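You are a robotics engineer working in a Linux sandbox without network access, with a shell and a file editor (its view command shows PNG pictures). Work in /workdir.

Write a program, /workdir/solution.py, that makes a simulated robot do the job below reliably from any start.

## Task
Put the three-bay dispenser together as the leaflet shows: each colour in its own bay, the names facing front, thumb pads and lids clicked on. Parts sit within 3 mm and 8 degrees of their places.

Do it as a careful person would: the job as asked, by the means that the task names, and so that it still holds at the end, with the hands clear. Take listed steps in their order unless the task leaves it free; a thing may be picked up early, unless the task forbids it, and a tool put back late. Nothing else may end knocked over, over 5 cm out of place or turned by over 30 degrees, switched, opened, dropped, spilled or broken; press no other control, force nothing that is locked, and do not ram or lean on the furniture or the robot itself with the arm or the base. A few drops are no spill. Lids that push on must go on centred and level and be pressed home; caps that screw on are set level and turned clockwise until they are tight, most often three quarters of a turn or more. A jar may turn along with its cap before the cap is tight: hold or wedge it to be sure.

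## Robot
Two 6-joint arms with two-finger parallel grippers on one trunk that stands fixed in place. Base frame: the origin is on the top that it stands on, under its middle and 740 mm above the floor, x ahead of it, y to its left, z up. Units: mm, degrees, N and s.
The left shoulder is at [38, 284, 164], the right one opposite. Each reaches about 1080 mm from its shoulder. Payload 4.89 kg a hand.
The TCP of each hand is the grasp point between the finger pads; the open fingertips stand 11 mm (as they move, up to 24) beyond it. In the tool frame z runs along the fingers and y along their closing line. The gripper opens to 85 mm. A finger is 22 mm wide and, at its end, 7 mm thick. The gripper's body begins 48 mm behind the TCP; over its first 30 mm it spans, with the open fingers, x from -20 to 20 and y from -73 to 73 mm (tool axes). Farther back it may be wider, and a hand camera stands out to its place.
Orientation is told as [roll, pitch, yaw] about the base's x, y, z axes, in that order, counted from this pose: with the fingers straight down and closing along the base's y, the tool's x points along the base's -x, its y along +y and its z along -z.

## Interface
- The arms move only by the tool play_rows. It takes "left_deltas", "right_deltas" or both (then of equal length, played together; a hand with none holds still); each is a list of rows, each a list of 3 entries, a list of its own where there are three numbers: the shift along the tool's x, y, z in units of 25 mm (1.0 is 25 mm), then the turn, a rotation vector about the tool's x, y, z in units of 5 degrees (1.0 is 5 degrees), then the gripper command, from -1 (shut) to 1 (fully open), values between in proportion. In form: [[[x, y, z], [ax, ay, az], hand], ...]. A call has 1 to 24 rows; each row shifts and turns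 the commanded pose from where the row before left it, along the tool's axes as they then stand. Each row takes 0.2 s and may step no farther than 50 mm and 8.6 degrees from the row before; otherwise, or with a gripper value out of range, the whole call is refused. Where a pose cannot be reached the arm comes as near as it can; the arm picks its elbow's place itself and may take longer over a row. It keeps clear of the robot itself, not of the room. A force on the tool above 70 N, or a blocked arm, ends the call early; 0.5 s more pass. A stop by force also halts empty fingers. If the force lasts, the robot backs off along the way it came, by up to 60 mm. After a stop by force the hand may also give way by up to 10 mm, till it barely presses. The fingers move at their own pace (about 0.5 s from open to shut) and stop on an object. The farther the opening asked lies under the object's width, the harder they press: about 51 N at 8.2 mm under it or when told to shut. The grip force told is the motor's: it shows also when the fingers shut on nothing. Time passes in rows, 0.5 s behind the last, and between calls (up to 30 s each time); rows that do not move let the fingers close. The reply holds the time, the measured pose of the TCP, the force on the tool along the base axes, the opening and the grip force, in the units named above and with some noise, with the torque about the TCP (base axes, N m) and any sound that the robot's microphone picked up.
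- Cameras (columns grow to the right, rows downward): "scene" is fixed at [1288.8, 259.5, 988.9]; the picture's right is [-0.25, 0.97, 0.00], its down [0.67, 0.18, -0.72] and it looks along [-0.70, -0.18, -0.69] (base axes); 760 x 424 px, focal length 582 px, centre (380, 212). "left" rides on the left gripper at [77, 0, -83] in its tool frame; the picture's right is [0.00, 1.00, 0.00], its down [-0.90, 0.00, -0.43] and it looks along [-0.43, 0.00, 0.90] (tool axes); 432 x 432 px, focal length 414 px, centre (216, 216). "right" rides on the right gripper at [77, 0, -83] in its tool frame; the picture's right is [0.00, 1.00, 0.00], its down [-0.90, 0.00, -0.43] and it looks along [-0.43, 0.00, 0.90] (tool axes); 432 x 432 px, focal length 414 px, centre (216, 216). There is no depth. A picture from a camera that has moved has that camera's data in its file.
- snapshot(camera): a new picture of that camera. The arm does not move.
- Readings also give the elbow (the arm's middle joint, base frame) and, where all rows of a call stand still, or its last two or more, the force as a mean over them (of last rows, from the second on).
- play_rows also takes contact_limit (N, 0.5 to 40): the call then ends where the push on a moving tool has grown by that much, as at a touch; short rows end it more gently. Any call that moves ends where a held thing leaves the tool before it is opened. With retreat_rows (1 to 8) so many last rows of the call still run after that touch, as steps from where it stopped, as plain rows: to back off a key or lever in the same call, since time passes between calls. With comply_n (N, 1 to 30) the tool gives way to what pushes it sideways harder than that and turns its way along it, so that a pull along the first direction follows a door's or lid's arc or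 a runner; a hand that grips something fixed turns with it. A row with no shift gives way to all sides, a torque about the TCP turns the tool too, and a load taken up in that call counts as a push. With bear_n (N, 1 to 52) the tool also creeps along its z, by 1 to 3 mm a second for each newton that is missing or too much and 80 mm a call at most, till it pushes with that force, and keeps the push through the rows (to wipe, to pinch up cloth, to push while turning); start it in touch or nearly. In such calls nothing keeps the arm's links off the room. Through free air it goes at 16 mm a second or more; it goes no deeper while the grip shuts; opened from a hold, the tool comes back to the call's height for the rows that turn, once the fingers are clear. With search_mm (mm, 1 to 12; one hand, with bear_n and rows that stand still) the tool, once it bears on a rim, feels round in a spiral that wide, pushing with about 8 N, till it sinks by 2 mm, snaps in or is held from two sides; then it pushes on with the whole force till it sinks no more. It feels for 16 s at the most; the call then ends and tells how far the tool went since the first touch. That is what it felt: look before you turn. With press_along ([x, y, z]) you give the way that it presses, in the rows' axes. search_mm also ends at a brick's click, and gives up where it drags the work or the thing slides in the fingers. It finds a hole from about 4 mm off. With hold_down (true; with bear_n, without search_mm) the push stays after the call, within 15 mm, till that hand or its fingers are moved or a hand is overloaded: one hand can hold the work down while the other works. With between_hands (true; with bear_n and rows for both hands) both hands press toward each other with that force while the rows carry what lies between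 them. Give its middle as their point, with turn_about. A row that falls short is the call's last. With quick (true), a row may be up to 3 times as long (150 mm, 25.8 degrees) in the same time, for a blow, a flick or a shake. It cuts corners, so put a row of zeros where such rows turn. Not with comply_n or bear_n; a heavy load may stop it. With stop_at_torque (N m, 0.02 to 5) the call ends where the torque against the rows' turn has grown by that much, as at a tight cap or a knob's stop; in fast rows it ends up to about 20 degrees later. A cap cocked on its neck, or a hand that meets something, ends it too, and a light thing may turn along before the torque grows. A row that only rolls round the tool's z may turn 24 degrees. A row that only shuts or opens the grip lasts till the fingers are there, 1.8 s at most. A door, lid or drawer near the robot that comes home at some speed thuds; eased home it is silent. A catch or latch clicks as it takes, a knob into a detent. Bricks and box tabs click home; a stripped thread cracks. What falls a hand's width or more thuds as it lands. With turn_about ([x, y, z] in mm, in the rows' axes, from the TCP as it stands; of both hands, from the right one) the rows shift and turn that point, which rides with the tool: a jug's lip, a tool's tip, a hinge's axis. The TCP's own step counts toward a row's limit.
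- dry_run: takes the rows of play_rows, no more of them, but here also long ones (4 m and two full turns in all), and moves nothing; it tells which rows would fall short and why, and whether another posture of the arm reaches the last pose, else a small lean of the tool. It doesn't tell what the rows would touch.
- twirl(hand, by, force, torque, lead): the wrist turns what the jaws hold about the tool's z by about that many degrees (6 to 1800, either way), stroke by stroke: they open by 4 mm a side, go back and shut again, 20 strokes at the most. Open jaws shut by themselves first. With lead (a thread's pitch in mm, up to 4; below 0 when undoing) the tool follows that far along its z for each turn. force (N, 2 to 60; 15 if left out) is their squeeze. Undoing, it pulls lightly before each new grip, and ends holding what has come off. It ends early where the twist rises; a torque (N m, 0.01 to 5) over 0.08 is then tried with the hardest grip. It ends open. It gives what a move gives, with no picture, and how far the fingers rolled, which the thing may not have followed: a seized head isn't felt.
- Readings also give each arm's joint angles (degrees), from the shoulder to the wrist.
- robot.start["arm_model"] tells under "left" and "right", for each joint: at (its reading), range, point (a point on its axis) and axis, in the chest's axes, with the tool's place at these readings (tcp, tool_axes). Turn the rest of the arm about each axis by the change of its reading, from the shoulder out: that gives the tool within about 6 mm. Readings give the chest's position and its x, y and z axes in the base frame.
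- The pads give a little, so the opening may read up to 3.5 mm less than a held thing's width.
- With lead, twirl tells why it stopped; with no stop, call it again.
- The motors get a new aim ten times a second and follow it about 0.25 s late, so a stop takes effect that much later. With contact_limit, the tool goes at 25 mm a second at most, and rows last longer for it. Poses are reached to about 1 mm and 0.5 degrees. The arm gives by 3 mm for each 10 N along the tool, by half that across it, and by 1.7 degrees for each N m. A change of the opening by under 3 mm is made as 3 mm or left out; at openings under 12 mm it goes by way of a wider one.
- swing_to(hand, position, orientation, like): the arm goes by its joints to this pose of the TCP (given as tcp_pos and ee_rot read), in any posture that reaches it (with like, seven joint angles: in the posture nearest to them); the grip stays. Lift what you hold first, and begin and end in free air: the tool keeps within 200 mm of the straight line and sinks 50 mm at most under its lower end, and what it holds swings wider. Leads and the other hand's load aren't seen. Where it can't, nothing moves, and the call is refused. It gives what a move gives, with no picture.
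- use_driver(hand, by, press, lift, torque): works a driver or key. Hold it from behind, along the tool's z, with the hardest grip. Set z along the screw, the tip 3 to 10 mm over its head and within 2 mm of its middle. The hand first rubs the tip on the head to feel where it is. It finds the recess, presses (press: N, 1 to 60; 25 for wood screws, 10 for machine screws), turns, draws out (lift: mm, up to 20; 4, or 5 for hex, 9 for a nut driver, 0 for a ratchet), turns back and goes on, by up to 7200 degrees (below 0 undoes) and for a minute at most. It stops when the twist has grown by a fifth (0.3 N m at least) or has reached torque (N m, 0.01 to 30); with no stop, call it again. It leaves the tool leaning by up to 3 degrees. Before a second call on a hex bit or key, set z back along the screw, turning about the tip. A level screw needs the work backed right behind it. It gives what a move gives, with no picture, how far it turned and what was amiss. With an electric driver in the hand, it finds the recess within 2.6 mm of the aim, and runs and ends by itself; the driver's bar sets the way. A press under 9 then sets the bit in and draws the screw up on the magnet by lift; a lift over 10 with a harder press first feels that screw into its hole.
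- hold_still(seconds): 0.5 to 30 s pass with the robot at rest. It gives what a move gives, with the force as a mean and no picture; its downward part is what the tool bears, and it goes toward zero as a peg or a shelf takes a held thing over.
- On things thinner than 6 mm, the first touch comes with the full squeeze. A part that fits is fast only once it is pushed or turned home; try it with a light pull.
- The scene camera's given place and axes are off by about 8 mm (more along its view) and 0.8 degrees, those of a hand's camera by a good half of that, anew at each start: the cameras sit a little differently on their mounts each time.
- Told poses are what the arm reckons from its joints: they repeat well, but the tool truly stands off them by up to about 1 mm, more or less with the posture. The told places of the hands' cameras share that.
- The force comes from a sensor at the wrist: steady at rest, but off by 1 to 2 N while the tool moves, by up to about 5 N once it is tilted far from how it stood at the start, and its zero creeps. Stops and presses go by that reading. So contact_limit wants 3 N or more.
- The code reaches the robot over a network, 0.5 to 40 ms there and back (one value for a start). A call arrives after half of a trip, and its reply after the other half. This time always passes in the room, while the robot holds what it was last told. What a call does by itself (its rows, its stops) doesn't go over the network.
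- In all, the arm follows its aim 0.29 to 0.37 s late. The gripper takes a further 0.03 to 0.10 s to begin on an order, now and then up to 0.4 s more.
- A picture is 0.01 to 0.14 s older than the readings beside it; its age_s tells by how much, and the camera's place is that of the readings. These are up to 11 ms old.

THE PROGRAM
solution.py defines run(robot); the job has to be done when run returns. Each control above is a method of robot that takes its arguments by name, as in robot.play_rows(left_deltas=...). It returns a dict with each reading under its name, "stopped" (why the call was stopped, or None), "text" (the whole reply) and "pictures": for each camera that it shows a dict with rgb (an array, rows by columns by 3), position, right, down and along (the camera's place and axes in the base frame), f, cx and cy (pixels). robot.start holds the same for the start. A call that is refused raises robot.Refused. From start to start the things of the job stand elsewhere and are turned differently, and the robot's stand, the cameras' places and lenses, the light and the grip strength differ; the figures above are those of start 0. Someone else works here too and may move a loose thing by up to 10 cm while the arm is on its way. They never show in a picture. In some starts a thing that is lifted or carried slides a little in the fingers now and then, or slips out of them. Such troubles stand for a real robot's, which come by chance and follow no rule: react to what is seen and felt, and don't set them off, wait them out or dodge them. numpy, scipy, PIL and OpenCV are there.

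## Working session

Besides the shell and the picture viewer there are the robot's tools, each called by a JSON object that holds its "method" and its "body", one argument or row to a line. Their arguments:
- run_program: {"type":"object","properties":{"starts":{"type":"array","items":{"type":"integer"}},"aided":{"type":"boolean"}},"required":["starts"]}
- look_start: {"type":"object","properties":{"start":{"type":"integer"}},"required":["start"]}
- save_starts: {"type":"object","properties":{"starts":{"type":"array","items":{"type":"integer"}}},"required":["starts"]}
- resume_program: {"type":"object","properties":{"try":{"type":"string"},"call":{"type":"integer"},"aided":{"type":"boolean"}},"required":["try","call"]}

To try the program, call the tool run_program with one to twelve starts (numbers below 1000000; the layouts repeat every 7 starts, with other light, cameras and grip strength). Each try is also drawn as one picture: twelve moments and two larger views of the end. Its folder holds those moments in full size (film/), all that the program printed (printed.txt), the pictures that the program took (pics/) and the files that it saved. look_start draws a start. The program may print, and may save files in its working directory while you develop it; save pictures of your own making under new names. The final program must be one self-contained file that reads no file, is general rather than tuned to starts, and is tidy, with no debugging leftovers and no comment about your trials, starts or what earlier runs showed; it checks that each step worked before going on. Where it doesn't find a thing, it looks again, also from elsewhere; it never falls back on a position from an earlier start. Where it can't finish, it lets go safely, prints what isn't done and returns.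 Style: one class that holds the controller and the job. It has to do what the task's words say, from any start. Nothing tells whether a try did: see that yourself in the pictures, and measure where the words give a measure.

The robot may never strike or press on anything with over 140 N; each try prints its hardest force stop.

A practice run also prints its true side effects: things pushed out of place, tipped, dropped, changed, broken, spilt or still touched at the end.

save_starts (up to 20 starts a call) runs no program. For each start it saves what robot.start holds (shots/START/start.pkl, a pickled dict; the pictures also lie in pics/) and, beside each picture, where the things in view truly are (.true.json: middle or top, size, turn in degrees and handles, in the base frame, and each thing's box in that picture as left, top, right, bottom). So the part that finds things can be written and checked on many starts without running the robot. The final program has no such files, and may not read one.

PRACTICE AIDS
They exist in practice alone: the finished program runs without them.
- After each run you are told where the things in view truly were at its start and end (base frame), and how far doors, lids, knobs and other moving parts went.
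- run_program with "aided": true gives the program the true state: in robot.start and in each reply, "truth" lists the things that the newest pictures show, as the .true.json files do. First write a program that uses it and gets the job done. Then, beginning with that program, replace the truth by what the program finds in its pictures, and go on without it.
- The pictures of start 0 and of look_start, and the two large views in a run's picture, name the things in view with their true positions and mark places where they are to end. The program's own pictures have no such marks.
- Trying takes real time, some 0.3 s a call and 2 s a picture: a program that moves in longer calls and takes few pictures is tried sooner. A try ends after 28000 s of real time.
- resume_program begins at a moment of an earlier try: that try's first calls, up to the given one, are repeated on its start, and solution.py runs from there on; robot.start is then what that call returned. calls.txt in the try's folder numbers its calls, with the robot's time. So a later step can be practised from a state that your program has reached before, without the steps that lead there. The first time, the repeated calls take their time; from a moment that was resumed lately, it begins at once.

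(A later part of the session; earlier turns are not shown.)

```bash
cd /workdir && ls -la . dev runs && cat dev/lib.py dev/kin.py dev/lib2.py dev/e6.py
```

```text
.:
total 36
drwxr-xr-x  7 agent agent 4096 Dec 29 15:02 .
drwxr-xr-x 22 root  root  4096 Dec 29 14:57 ..
drwxr-xr-x  2 agent agent 4096 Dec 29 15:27 dev
drwxr-xr-x  2 agent agent 4096 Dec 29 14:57 pics
drwxr-xr-x  9 agent agent 4096 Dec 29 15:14 runs
drwxr-xr-x 16 agent agent 4096 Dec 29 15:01 shots
-rw-r--r--  1 agent agent 7820 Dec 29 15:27 solution.py
drwxr-xr-x  3 agent agent 4096 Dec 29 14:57 start0

dev:
total 76
drwxr-xr-x 2 agent agent 4096 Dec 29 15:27 .
drwxr-xr-x 7 agent agent 4096 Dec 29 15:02 ..
-rw-r--r-- 1 agent agent 1382 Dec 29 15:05 a1.py
-rw-r--r-- 1 agent agent 1400 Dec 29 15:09 a2.py
-rw-r--r-- 1 agent agent 1913 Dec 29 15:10 a3.py
-rw-r--r-- 1 agent agent 3382 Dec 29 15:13 a4.py
-rw-r--r-- 1 agent agent  766 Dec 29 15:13 a5.py
-rw-r--r-- 1 agent agent  879 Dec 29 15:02 e1.py
-rw-r--r-- 1 agent agent  613 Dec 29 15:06 e2.py
-rw-r--r-- 1 agent agent 2466 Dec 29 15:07 e3.py
-rw-r--r-- 1 agent agent 1633 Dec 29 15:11 e4.py
-rw-r--r-- 1 agent agent 2223 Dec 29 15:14 e5.py
-rw-r--r-- 1 agent agent 2149 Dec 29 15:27 e6.py
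-rw-r--r-- 1 agent agent 3890 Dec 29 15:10 edge.py
-rw-r--r-- 1 agent agent 1222 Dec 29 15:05 kin.py
-rw-r--r-- 1 agent agent 2351 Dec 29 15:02 lib.py
-rw-r--r-- 1 agent agent 2098 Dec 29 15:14 lib2.py
-rw-r--r-- 1 agent agent  523 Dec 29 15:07 mont.py
-rw-r--r-- 1 agent agent  243 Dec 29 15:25 pr.sh

runs:
total 36
drwxr-xr-x 9 agent agent 4096 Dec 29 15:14 .
drwxr-xr-x 7 agent agent 4096 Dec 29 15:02 ..
drwxr-xr-x 3 agent agent 4096 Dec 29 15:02 002_start2
drwxr-xr-x 4 agent agent 4096 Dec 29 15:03 003_start0
drwxr-xr-x 4 agent agent 4096 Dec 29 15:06 004_start0
drwxr-xr-x 4 agent agent 4096 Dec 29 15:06 004_start4
drwxr-xr-x 4 agent agent 4096 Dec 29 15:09 005_start0
drwxr-xr-x 4 agent agent 4096 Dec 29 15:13 006_start0
drwxr-xr-x 4 agent agent 4096 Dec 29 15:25 007_start3
import numpy as np, pickle, time
from scipy.spatial.transform import Rotation as Rot
from PIL import Image
R0=np.diag([-1.,1,-1])
def rpy(r,p,y): return Rot.from_euler('xyz',[r,p,y],degrees=True).as_matrix()@R0
def to_rpy(R): return Rot.from_matrix(R@R0).as_euler('xyz',degrees=True)
CAM_P=np.array([77.,0,-83]); CAM_R=np.array([[0,1,0],[-0.9034,0,-0.4288],[-0.4288,0,0.9034]]).T
class Bot:
    def __init__(s,robot):
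        s.r=robot; s.last=robot.start; s.grip={'left':1.,'right':1.}; s.n=0; s.log=[]
    def pose(s,h):
        return np.array(s.last[h+'_tcp_pos'],float), rpy(*s.last[h+'_ee_rot'])
    def rows(s,p,R,p1,R1,g,step=40,astep=8):
        rv=Rot.from_matrix(R.T@R1).as_rotvec(degrees=True)
        n=max(1,int(np.ceil(max(np.linalg.norm(p1-p)/step,np.linalg.norm(rv)/astep))))
        out=[]
        for i in range(n):
            Ri=R@Rot.from_rotvec(rv*i/n,degrees=True).as_matrix()
            out.append([list(Ri.T@(p1-p)/n/25),list(rv/n/5),g])
        return out
    def move(s,h,p1,R1=None,g=None,step=40,astep=8,**kw):
        p,R=s.pose(h)
        if R1 is None: R1=R
        if g is not None: s.grip[h]=g
        rows=s.rows(p,R,np.array(p1,float),R1,s.grip[h],step,astep)
        for i in range(0,len(rows),24):
            s.last=s.r.play_rows(**{h+'_deltas':rows[i:i+24]},**kw)
            if s.last['stopped']: print('STOP',s.last['stopped']); break
        p,R=s.pose(h)
        print(h,'t',s.last['t'],'at',p,s.last[h+'_ee_rot'],'err',(p-p1).round(1),round(np.degrees(Rot.from_matrix(R.T@R1).magnitude()),2),'F',s.last[h+'_ft_force'],'w',s.last[h+'_gripper_width'],'J',s.last[h+'_joint angles'], list(s.last.get('pictures',{})))
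        return s.last
    def snap(s,c,name=None):
        r=s.r.snapshot(camera=c)
        pic=r['pictures'][c]
        if name:
            Image.fromarray(np.asarray(pic['rgb'])).save(name+'.png')
            pickle.dump({k:v for k,v in r.items()},open(name+'.pkl','wb'))
        return r
    def look(s,h,target,az,el,dist):
        """camera looks at target, heading az, elevation el below the horizon"""
        a,e=np.radians([az,el])
        along=np.array([np.cos(a)*np.cos(e),np.sin(a)*np.cos(e),-np.sin(e)])
        right=np.array([-np.sin(a),np.cos(a),0]); down=np.cross(along,right)
        R=np.c_[right,down,along]@CAM_R.T
        return np.array(target)-along*dist-R@CAM_P,R
import numpy as np
from scipy.spatial.transform import Rotation as Rot
class Arm:
    def __init__(s,start,h):
        m=start['arm_model'][h]
        s.idx=[0,1,3,4,5,6]
        s.q0=np.array(m['at'])[s.idx]; s.P=np.array(m['point'])[s.idx]+[0,0,164]; s.A=np.array(m['axis'])[s.idx]
        s.A/=np.linalg.norm(s.A,axis=1)[:,None]
        s.tcp=np.array(m['tcp'])+[0,0,164]; s.R=np.array(m['tool_axes']).T; s.rng=np.array(m['range'])[s.idx]
    def fk(s,q):
        R=np.eye(3);t=np.zeros(3);P=[];A=[]
        for i in range(6):
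            P.append(R@s.P[i]+t);A.append(R@s.A[i])
            r=Rot.from_rotvec(s.A[i]*np.radians(q[i]-s.q0[i])).as_matrix()
            t=t+R@(s.P[i]-r@s.P[i]);R=R@r
        return R@s.tcp+t,R@s.R,np.array(P),np.array(A)
    def ik(s,p,R,q=None):
        q=s.q0.copy() if q is None else np.array(q,float)
        for it in range(100):
            pp,RR,P,A=s.fk(q)
            e=np.r_[p-pp,200*Rot.from_matrix(R@RR.T).as_rotvec()]
            if np.linalg.norm(e)<.1: return q
            J=np.r_[np.cross(A,pp-P).T,200*A.T]
            d=np.degrees(np.linalg.solve(J.T@J+100*np.eye(6),J.T@e))
            q=np.clip(q+d*min(1,15/np.abs(d).max()),s.rng[:,0],s.rng[:,1])
        return None
class B2(Bot):
    def __init__(s,robot):
        super().__init__(robot); s.cmd={h:s.pose(h) for h in ('left','right')}
    def show(s,tag):
        r=s.last
        extra={k:v for k,v in r.items() if not k.startswith(('left','right','chest')) and k not in ('text','truth','pictures','t','stopped')}
        print(f"{tag:14s} t={r['t']} p={r['right_tcp_pos']} rot={r['right_ee_rot']} cmd={s.cmd['right'][0].round(1).tolist()} F={r['right_ft_force']} T={r['right_ft_torque']} w={r['right_gripper_width']} g={r['right_gripper_force']} stop={r['stopped']} {extra}")
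    def go(s,p1,R1=None,w=None,h='right',step=40,tag=None,**kw):
        p,R=s.cmd[h]; p1=np.array(p1,float)
        if R1 is None: R1=R
        if w is not None: s.grip[h]=w/42.5-1
        rows=s.rows(p,R,p1,R1,s.grip[h],step)
        for i in range(0,len(rows),24):
            s.last=s.r.play_rows(**{h+'_deltas':rows[i:i+24]},**kw)
            if s.last['stopped']: break
        s.cmd[h]=(p1,R1)
        if tag or s.last['stopped']: s.show(tag or '')
        if s.last['stopped'] or 'bear_n' in kw: s.cmd[h]=s.pose(h)
    def hand(s,w,tag=None):
        s.grip['right']=w/42.5-1
        s.last=s.r.play_rows(right_deltas=[[[0,0,0],[0,0,0],s.grip['right']]])
        if tag: s.show(tag)
    def bear(s,f,n=5,tag='bear',**kw):
        s.last=s.r.play_rows(right_deltas=[[[0,0,0],[0,0,0],s.grip['right']]]*n,bear_n=f,press_along=list(s.cmd['right'][1].T@[0,0,-1]),**kw)
        s.show(f'{tag}{f}')
    def sync(s): s.cmd['right']=s.pose('right')
    def park(s):
        L=Arm(s.r.start,'left')
        q=L.q0.copy(); q[1]=-18; q[2]=48; q[3]=q[1]+q[2]
        p,R,_,_=L.fk(q); p0,_=s.pose('left')
        s.go([p0[0],p0[1],480],h='left'); s.go(p,R,h='left')
    def truth(s,name=None):
        r=s.snap('scene',name); T={}
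        for t in r['truth']: T.setdefault(t['name'],[]).append(t)
        for k in T: T[k].sort(key=lambda t:t['centre'][0])
        return T
def loc(f,x,y,z):
    a=np.radians(f['yaw']); return np.array([f['centre'][0]+x*np.cos(a)-y*np.sin(a),f['centre'][1]+x*np.sin(a)+y*np.cos(a),z])
UP=np.array([0,0,1.])
def run(robot):
    b=B2(robot); b.grip['right']=0.1
    T=b.truth(); f=T['dispenser frame'][0]
    def job(name,t,ztip,w,yaw,tilt,dst,zdst,yaw2,travel,lead,press,off=(0,0)):
        print('=====',name)
        R=rpy(0,tilt,yaw); ext=23.8 if w<40 else 21.4
        back=-R[:,2]*ext
        p=np.array(t['centre'][:2]+[ztip])+back
        b.go([*b.cmd['right'][0][:2],travel]); b.go([*p[:2],travel],R,w=w+16); b.go(p+UP*20); b.go(p,step=10,tag='at part')
        b.hand(0,'shut'); b.go([*p[:2],travel])
        R=rpy(0,tilt,yaw2); q=loc(f,dst[0]+off[0],dst[1]+off[1],zdst)-R[:,2]*ext
        b.go([*q[:2],travel],R); b.go(q+UP*(lead+4),tag='above'); b.snap('right',name+'_above')
        print('seat tcp z',q[2])
        b.go(q-UP*3,step=4,contact_limit=5,tag='touch')
        z=b.cmd['right'][0][2]; z0=z
        if press:
            for k in range(9):
                z-=2; b.go([*q[:2],z],tag='press')
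                if 'heard' in b.last or b.last['right_ft_force'][2]>52: break
        b.go([*q[:2],b.last['right_tcp_pos'][2]],tag='relax')
        b.hand(w+12,'open'); b.go(b.cmd['right'][0]+UP*60,tag='up'); r=b.snap('right',name+'_done')
        print([ (t['name'],t['centre'],t['yaw'],t['tilt']) for t in r['truth'] if np.hypot(*(np.array(t['centre'][:2])-q[:2]))<40], 'want',loc(f,*dst,0).round(1))
    fy=f['yaw']
    for i,(n,x) in enumerate([('pink',0),('yellow',-70),('teal',70)]):
        t=T[n+' thumb pad'][0];tilt=20 if n=='teal' else 0
        job(n,t,8+11*np.sin(np.radians(tilt)),30,55,tilt,(x,-38.7),80.5+11*np.sin(np.radians(tilt)),fy-90,150,12,1,off=[(0,0),(0,1.5),(0,0)][i])
    for n,x,tilt,off in [('rinse',0,0,(0,0)),('gel',70,-10,(2,0)),('shampoo',-70,-25,(0,0))]:
        t=T[n+' chamber'][0]
        job(n,t,78,50,t['yaw'],tilt,(x,12.8),78+88,fy,310,12,0,off)
    for i,(x,tilt,off) in enumerate([(70,0,(0,0)),(0,0,(0,1.5)),(-70,-25,(0,0))]):
        t=T['chamber lid'][i];e=11*np.sin(np.radians(-tilt))
        job(f'lid{i}',t,16.5+e,14,t['yaw'],tilt,(x,12.8),16.5+180+e,fy,270,8,1,off)
    b.go([420,-100,330],rpy(0,0,fy+90),w=85)
    p,R=b.look('right',loc(f,0,0,130),fy+90,40,330); b.go(p,R); b.snap('right','end')
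```

```bash
cd /workdir && cat dev/edge.py dev/mont.py dev/pr.sh; sed -n 55,75p runs/007_start3/calls.txt; cat dev/e5.py | head -150
```

```text
import numpy as np, cv2, pickle
from scipy.spatial.transform import Rotation as Rot
from scipy.optimize import least_squares
class View:
    def __init__(s,p):
        s.rgb=np.asarray(p['rgb']); s.pos=np.array(p['position'],float)
        R=np.c_[p['right'],p['down'],p['along']]; U,_,V=np.linalg.svd(R); s.R=U@V
        s.f=p['f']; s.c=np.array([p['cx'],p['cy']])-.5
        lab=cv2.cvtColor(s.rgb.astype(np.float32)/255,cv2.COLOR_RGB2Lab)
        s.lab=cv2.GaussianBlur(lab,(0,0),.7)
    def cam(s,cal): return s.pos+s.R@cal[:3], s.R@Rot.from_rotvec(cal[3:6],degrees=True).as_matrix()
    def proj(s,P,cal):
        o,R=s.cam(cal); q=(P-o)@R; x=q[:,:2]/q[:,2:]
        if len(cal)>6: x=x*(1+cal[6]+cal[7]*(x**2).sum(1,keepdims=True))
        return x*s.f+s.c
    def edges(s,uv,n,L,pol=None):
        t=np.arange(-L-1,L+1.01,.5); tg=np.c_[-n[:,1],n[:,0]]
        prof=0
        for k in (-1,0,1):
            g=(uv+k*tg)[:,None]+n[:,None]*t[None,:,None]
            prof=prof+cv2.remap(s.lab,g[...,0].astype(np.float32),g[...,1].astype(np.float32),cv2.INTER_LINEAR,borderMode=cv2.BORDER_REPLICATE)/3
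        d=prof[:,2:]-prof[:,:-2]; m=np.linalg.norm(d,axis=2); t=t[1:-1]
        if pol is not None: m=m*(d[...,0]*pol[:,None]>=0)
        pk=(m[:,1:-1]>=m[:,2:])&(m[:,1:-1]>m[:,:-2])
        sc=pk*np.minimum(m[:,1:-1],30)*np.exp(-.5*(t[1:-1]/(L*.8))**2)
        i=sc.argmax(1)+1; r=np.arange(len(uv)); a,b,c=m[r,i-1],m[r,i],m[r,i+1]
        off=t[i]+.25*(a-c)/np.minimum(a-2*b+c,-1e-6)
        return off,b*(sc.max(1)>0)
def line(a,b,n=12):
    a,b=np.array(a,float),np.array(b,float);k=np.linspace(.08,.92,n)[:,None]
    return a+(b-a)*k,np.tile((b-a)/np.linalg.norm(b-a),(n,1))
def circle(c,r,n=24,a0=0,a1=360):
    a=np.radians(np.linspace(a0,a1,n,endpoint=False));z=np.zeros(n)
    return np.array(c)+r*np.c_[np.cos(a),np.sin(a),z],np.c_[-np.sin(a),np.cos(a),z]
def place(P,pose):
    a=np.radians(pose[2]);R=np.array([[np.cos(a),-np.sin(a),0],[np.sin(a),np.cos(a),0],[0,0,1]])
    return P@R.T+[pose[0],pose[1],0]
def load(f):
    r=pickle.load(open(f,'rb'));return View(list(r['pictures'].values())[0])
def finger(uv): return (uv[:,1]>280)&(abs(uv[:,0]-216)>125)|(uv.min(1)<3)|(uv.max(1)>428)
def solve(views,model,par,free,Ls=(10,6,4,2.5,2,2),prior={}):
    """model(par,view,eye) -> list of (P,T) in base frame"""
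    def cal(p): return np.array([p[k] for k in ('cx','cy','cz','ra','rb','rc','df','k1')])
    def pts(p,v):
        m=model(p,v);return np.vstack([a for a,b in m]),np.vstack([b for a,b in m])
    for L in Ls:
        obs=[]
        for v in views:
            P,T=pts(par,v);uv=v.proj(P,cal(par));t=v.proj(P+T*.1,cal(par))-uv;t/=np.linalg.norm(t,axis=1)[:,None]
            n=np.c_[-t[:,1],t[:,0]];off,st=v.edges(uv,n,L);ok=(st>2)&~finger(uv);obs.append((uv+n*off[:,None],n,ok))
        def res(x):
            p=dict(par,**dict(zip(free,x)))
            return np.concatenate([(((v.proj(pts(p,v)[0],cal(p))-e)*n).sum(1))[ok] for v,(e,n,ok) in zip(views,obs)]+[[(p[k]-m)/sd for k,(m,sd) in prior.items()]])
        r=least_squares(res,[par[k] for k in free],loss='cauchy',f_scale=L/5,x_scale='jac',max_nfev=8)
        par=dict(par,**dict(zip(free,r.x)))
    print('mad',np.median(abs(r.fun)).round(3),{k:round(float(par[k]),3) for k in free})
    return par,[(v.proj(pts(par,v)[0],cal(par)),o) for v,o in zip(views,obs)]
def draw(views,out,f,cols=3,s=1.5):
    ims=[]
    for v,(uv,(e,n,ok)) in zip(views,out):
        im=cv2.resize(v.rgb,None,fx=s,fy=s,interpolation=cv2.INTER_CUBIC)
        for p,q,k,nn in zip(uv,e,ok,n):
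            cv2.circle(im,tuple(np.round(((p+.5)*s-.5)*16).astype(int)),16,((0,255,0) if abs((p-q)@nn)<.6 else (255,0,0)) if k else (0,0,255),-1,cv2.LINE_AA,4)
        ims.append(im[::-1,::-1])
    while len(ims)%cols: ims.append(ims[0]*0)
    cv2.imwrite(f,np.vstack([np.hstack(ims[i:i+cols]) for i in range(0,len(ims),cols)])[...,::-1])
import sys
from PIL import Image
def mont(files,out,cols,s=1,rot=0):
    ims=[Image.open(f).convert('RGB').rotate(rot) for f in files]
    W=int(max(i.size[0] for i in ims)*s);H=int(max(i.size[1] for i in ims)*s)
    o=Image.new('RGB',(W*cols,H*((len(ims)+cols-1)//cols)))
    for k,m in enumerate(ims): o.paste(m.resize((int(m.size[0]*s),int(m.size[1]*s)),Image.LANCZOS),((k%cols)*W,(k//cols)*H))
    o.save(out)
if __name__=='__main__': mont(sys.argv[5:],sys.argv[1],int(sys.argv[2]),float(sys.argv[3]),int(sys.argv[4]))
sed -E "s/\{'stops so far[^}]*\}//; s/ rot=\[[^]]*\]//; s/stop=None//; s/\{\}//; s/; the commanded pose now lies.*//; s/stopped in row ([0-9]+) \(right hand\): the force on the tool changed by as much as was asked/TOUCH\1/" "$1" | cut -c1-330
55 73.4 s play_rows
56 74.5 s play_rows
57 74.5 s snapshot
58 76.3 s play_rows
59 78.6 s play_rows
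60 80.8 s play_rows
61 83.1 s play_rows
62 84.0 s play_rows
63 85.5 s play_rows
64 86.5 s play_rows
65 86.5 s snapshot
66 86.6 s snapshot
67 87.5 s play_rows
68 90.5 s play_rows
69 92.0 s play_rows
70 92.0 s snapshot
71 94.0 s play_rows
72 95.3 s play_rows
73 96.5 s play_rows
74 98.0 s play_rows
75 98.0 s snapshot
def run(robot):
    b=B2(robot); b.park(); T=b.truth(); f=T['dispenser frame'][0]
    def job(name,t,ztip,w,yaw,tilt,dst,zdst,yaw2,travel,lead,forces,off=(0,0)):
        print('=====',name)
        R=rpy(0,tilt,yaw); ext=24 if w<40 else 21.4
        back=-R[:,2]*ext
        p=np.array(t['centre'][:2]+[ztip])+back
        b.go([*b.cmd['right'][0][:2],travel]); b.go([*p[:2],travel],R,w=w+16); b.go(p+UP*30); b.snap('right',name+'_pre'); b.go(p,step=10,tag='at part')
        b.hand(0,'shut'); b.go(p+UP*45,step=15,tag='lift'); b.go([*p[:2],travel]); b.snap('right',name+'_held')
        R=rpy(0,tilt,yaw2); q=loc(f,dst[0]+off[0],dst[1]+off[1],zdst)-R[:,2]*ext
        b.go([*q[:2],travel],R); b.go(q+UP*(lead+4),tag='above'); b.snap('right',name+'_above')
        print('seat tcp z',q[2])
        b.go(q-UP*3,step=4,contact_limit=5,tag='touch')
        for F in forces: b.bear(F,8)
        b.sync(); b.go(b.cmd['right'][0]+UP*3,tag='relax')
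        b.hand(w+12,'open'); b.sync(); b.go(b.cmd['right'][0]+UP*60,tag='up'); b.snap('right',name+'_done')
        print([ (t['name'],t['centre'],t['yaw'],t['tilt']) for k,v in b.truth().items() for t in v if np.hypot(*(np.array(t['centre'][:2])-q[:2]))<40], 'want',loc(f,*dst,0).round(1))
    fy=f['yaw']
    for i,t in enumerate(T['dispenser pump'][::-1]):
        job(f'pump{i}',t,47.5,34,t['yaw']+20,0,(70-70*i,12.8),81.5,fy-90,200,42,(10,20,40),off=[(0,0),(1.5,0),(0,-3)][i])
    for i,(n,x) in enumerate([('pink',0),('yellow',-70),('teal',70)]):
        t=T[n+' thumb pad'][0];tilt=20 if n=='teal' else 0
        job(n,t,6+11*np.sin(np.radians(tilt)),30,55,tilt,(x,-38.7),76+11*np.sin(np.radians(tilt)),fy-90,200,12,(10,20,30,45))
    for n,x,tilt in [('rinse',0,0),('gel',70,-10),('shampoo',-70,-25)]:
        t=T[n+' chamber'][0]
        job(n,t,75,50,t['yaw'],tilt,(x,12.8),75+88,fy,220 if n=='rinse' else 230,12,(10,20,30,45))
    for i,(x,tilt) in enumerate([(70,0),(0,0),(-70,-25)]):
        t=T['chamber lid'][i];e=11*np.sin(np.radians(-tilt))
        job(f'lid{i}',t,16.5+e,14,t['yaw'],tilt,(x,12.8),16.5+180+e,fy,270,8,(10,20,30,45))
    b.go([420,-100,330],rpy(0,0,fy+90),w=85)
    p,R=b.look('right',loc(f,0,0,130),fy+90,40,330); b.go(p,R); b.snap('right','end')
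```

{"method": "resume_program", "body": {
  "try": "007_start3",
  "call": 64,
  "aided": true
}}

```text
start 3: the program ran to its end; ended at 284 s after 169 calls; force stops 2, the hardest at 70 N; side effects: none; picture: runs/008_start3/film.png
truly, at the start (base frame, mm): dispenser frame middle [371.0, 73.0, 56.0], turned 49.0 degrees; dispenser pump middle [107.0, -164.0, 37.0], turned 56.0 degrees; shampoo chamber middle [591.0, 382.0, 54.0], turned 44.0 degrees; dispenser pump middle [144.0, -111.0, 37.0], turned 56.0 degrees; rinse chamber middle [461.0, 258.0, 54.0], turned 44.0 degrees; dispenser pump middle [180.0, -57.0, 37.0], turned 56.0 degrees; gel chamber middle [526.0, 320.0, 54.0], turned 44.0 degrees; chamber lid middle [531.0, 186.0, 17.0], turned 44.0 degrees; yellow thumb pad middle [231.0, -170.0, 13.0], turned 56.0 degrees; chamber lid middle [596.0, 248.0, 17.0], turned 44.0 degrees; pink thumb pad middle [267.0, -116.0, 13.0], turned 56.0 degrees; chamber lid middle [661.0, 310.0, 17.0], turned 44.0 degrees; teal thumb pad middle [194.0, -223.0, 13.0], turned 56.0 degrees; dispenser tray middle [561.0, 284.0, 6.0], turned 44.0 degrees; dispenser leaflet middle [201.0, 248.0, 133.0], turned 56.0 degrees
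truly, at the end (base frame, mm): dispenser frame middle [371.0, 73.0, 56.0], turned 49.0 degrees; dispenser pump middle [316.0, 29.0, 71.0], turned -60.0 degrees; shampoo chamber middle [316.0, 30.0, 142.0], turned 49.0 degrees; dispenser pump middle [362.0, 82.0, 71.0], turned -57.0 degrees; rinse chamber middle [362.0, 82.0, 142.0], turned 49.0 degrees; dispenser pump middle [408.0, 133.0, 71.0], turned -61.0 degrees; gel chamber middle [408.0, 133.0, 142.0], turned 49.0 degrees; chamber lid middle [408.0, 133.0, 198.0], turned 49.0 degrees; yellow thumb pad middle [355.0, -5.0, 86.0], turned -40.0 degrees; chamber lid middle [362.0, 82.0, 198.0], turned 49.0 degrees; pink thumb pad middle [401.0, 47.0, 85.0], turned -40.0 degrees; chamber lid middle [316.0, 30.0, 198.0], turned 49.0 degrees; teal thumb pad middle [447.0, 100.0, 86.0], turned -40.0 degrees; dispenser tray middle [561.0, 284.0, 6.0], turned 44.0 degrees; dispenser fittings tray middle [189.0, -142.0, 16.0], turned 56.0 degrees; dispenser leaflet middle [201.0, 248.0, 133.0], turned 56.0 degrees
3, -25.0, 48.8] cmd=[308.8, 21.0, 219.7] F=[-0.5, -0.5, 1.9] T=[0.06, -0.04, -0.03] w=14.0 g=49.7 stop=stopped in row 4 (right hand): the force on the tool changed by as much as was asked; the commanded pose now lies on the row's line, as far along as the tool got {'stops so far': '2, the hardest at 70 N', 'stopped in row 4 (right hand)': "the force on the tool changed by as much as was asked; the commanded pose now lies on the row's line, as far along as the tool got"}
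press          t=272.3 p=[308.9, 20.7, 225.6] rot=[0.4, -24.9, 48.8] cmd=[308.8, 21.0, 223.8] F=[-1.4, -0.8, 5.4] T=[0.03, 0.02, -0.02] w=14.0 g=50.1 stop=None {'stops so far': '2, the hardest at 70 N'}
press          t=273.2 p=[308.8, 20.7, 225.5] rot=[0.4, -25.1, 48.8] cmd=[308.8, 21.0, 221.8] F=[-1.9, -1.0, 9.5] T=[0.01, -0.01, -0.05] w=14.0 g=50.0 stop=None {'stops so far': '2, the hardest at 70 N'}
press          t=274.1 p=[308.8, 20.8, 225.4] rot=[0.4, -25.2, 48.8] cmd=[308.8, 21.0, 219.8] F=[-1.8, -1.5, 13.8] T=[0.04, 0.03, -0.02] w=14.0 g=49.4 stop=None {'stops so far': '2, the hardest at 70 N'}
press          t=274.9 p=[308.8, 21.0, 225.2] rot=[0.3, -25.4, 48.8] cmd=[308.8, 21.0, 217.8] F=[-1.8, -1.7, 18.1] T=[0.06, 0.02, -0.02] w=14.0 g=49.8 stop=None {'stops so far': '2, the hardest at 70 N'}
press          t=275.8 p=[309.1, 21.4, 224.9] rot=[0.4, -25.6, 48.8] cmd=[308.8, 21.0, 215.8] F=[-1.8, -1.9, 20.4] T=[0.12, -0.02, -0.01] w=14.0 g=50.3 stop=None {'stops so far': '2, the hardest at 70 N'}
press          t=276.6 p=[308.9, 21.4, 224.3] rot=[0.3, -25.1, 48.8] cmd=[308.8, 21.0, 213.8] F=[-2.7, -2.9, 23.7] T=[-0.14, 0.2, 0.01] w=14.0 g=49.7 stop=None {'heard': 'snap', 'stops so far': '2, the hardest at 70 N'}
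relax          t=277.5 p=[308.9, 21.3, 224.5] rot=[0.3, -25.0, 48.8] cmd=[308.8, 21.0, 224.3] F=[-0.1, 0.2, 1.4] T=[0.04, -0.05, -0.02] w=14.0 g=49.6 stop=None {'stops so far': '2, the hardest at 70 N'}
open           t=278.6 p=[308.8, 21.3, 224.4] rot=[0.3, -25.0, 48.8] cmd=[308.8, 21.0, 224.3] F=[-0.2, -0.2, 0.3] T=[0.04, 0.01, -0.02] w=25.6 g=0.1 stop=None {'stops so far': '2, the hardest at 70 N'}
up             t=279.6 p=[309.4, 21.2, 284.6] rot=[0.3, -25.0, 48.8] cmd=[308.8, 21.0, 284.3] F=[-0.1, -0.3, -0.1] T=[0.06, 0.02, -0.01] w=25.6 g=0.0 stop=None {'stops so far': '2, the hardest at 70 N'}
[('dispenser pump', [316.0, 29.0, 71.0], -60.0, 0), ('shampoo chamber', [316.0, 30.0, 142.0], 49.0, 0), ('chamber lid', [316.0, 30.0, 198.0], 49.0, 0)] want [315.4  28.6   0. ]
```

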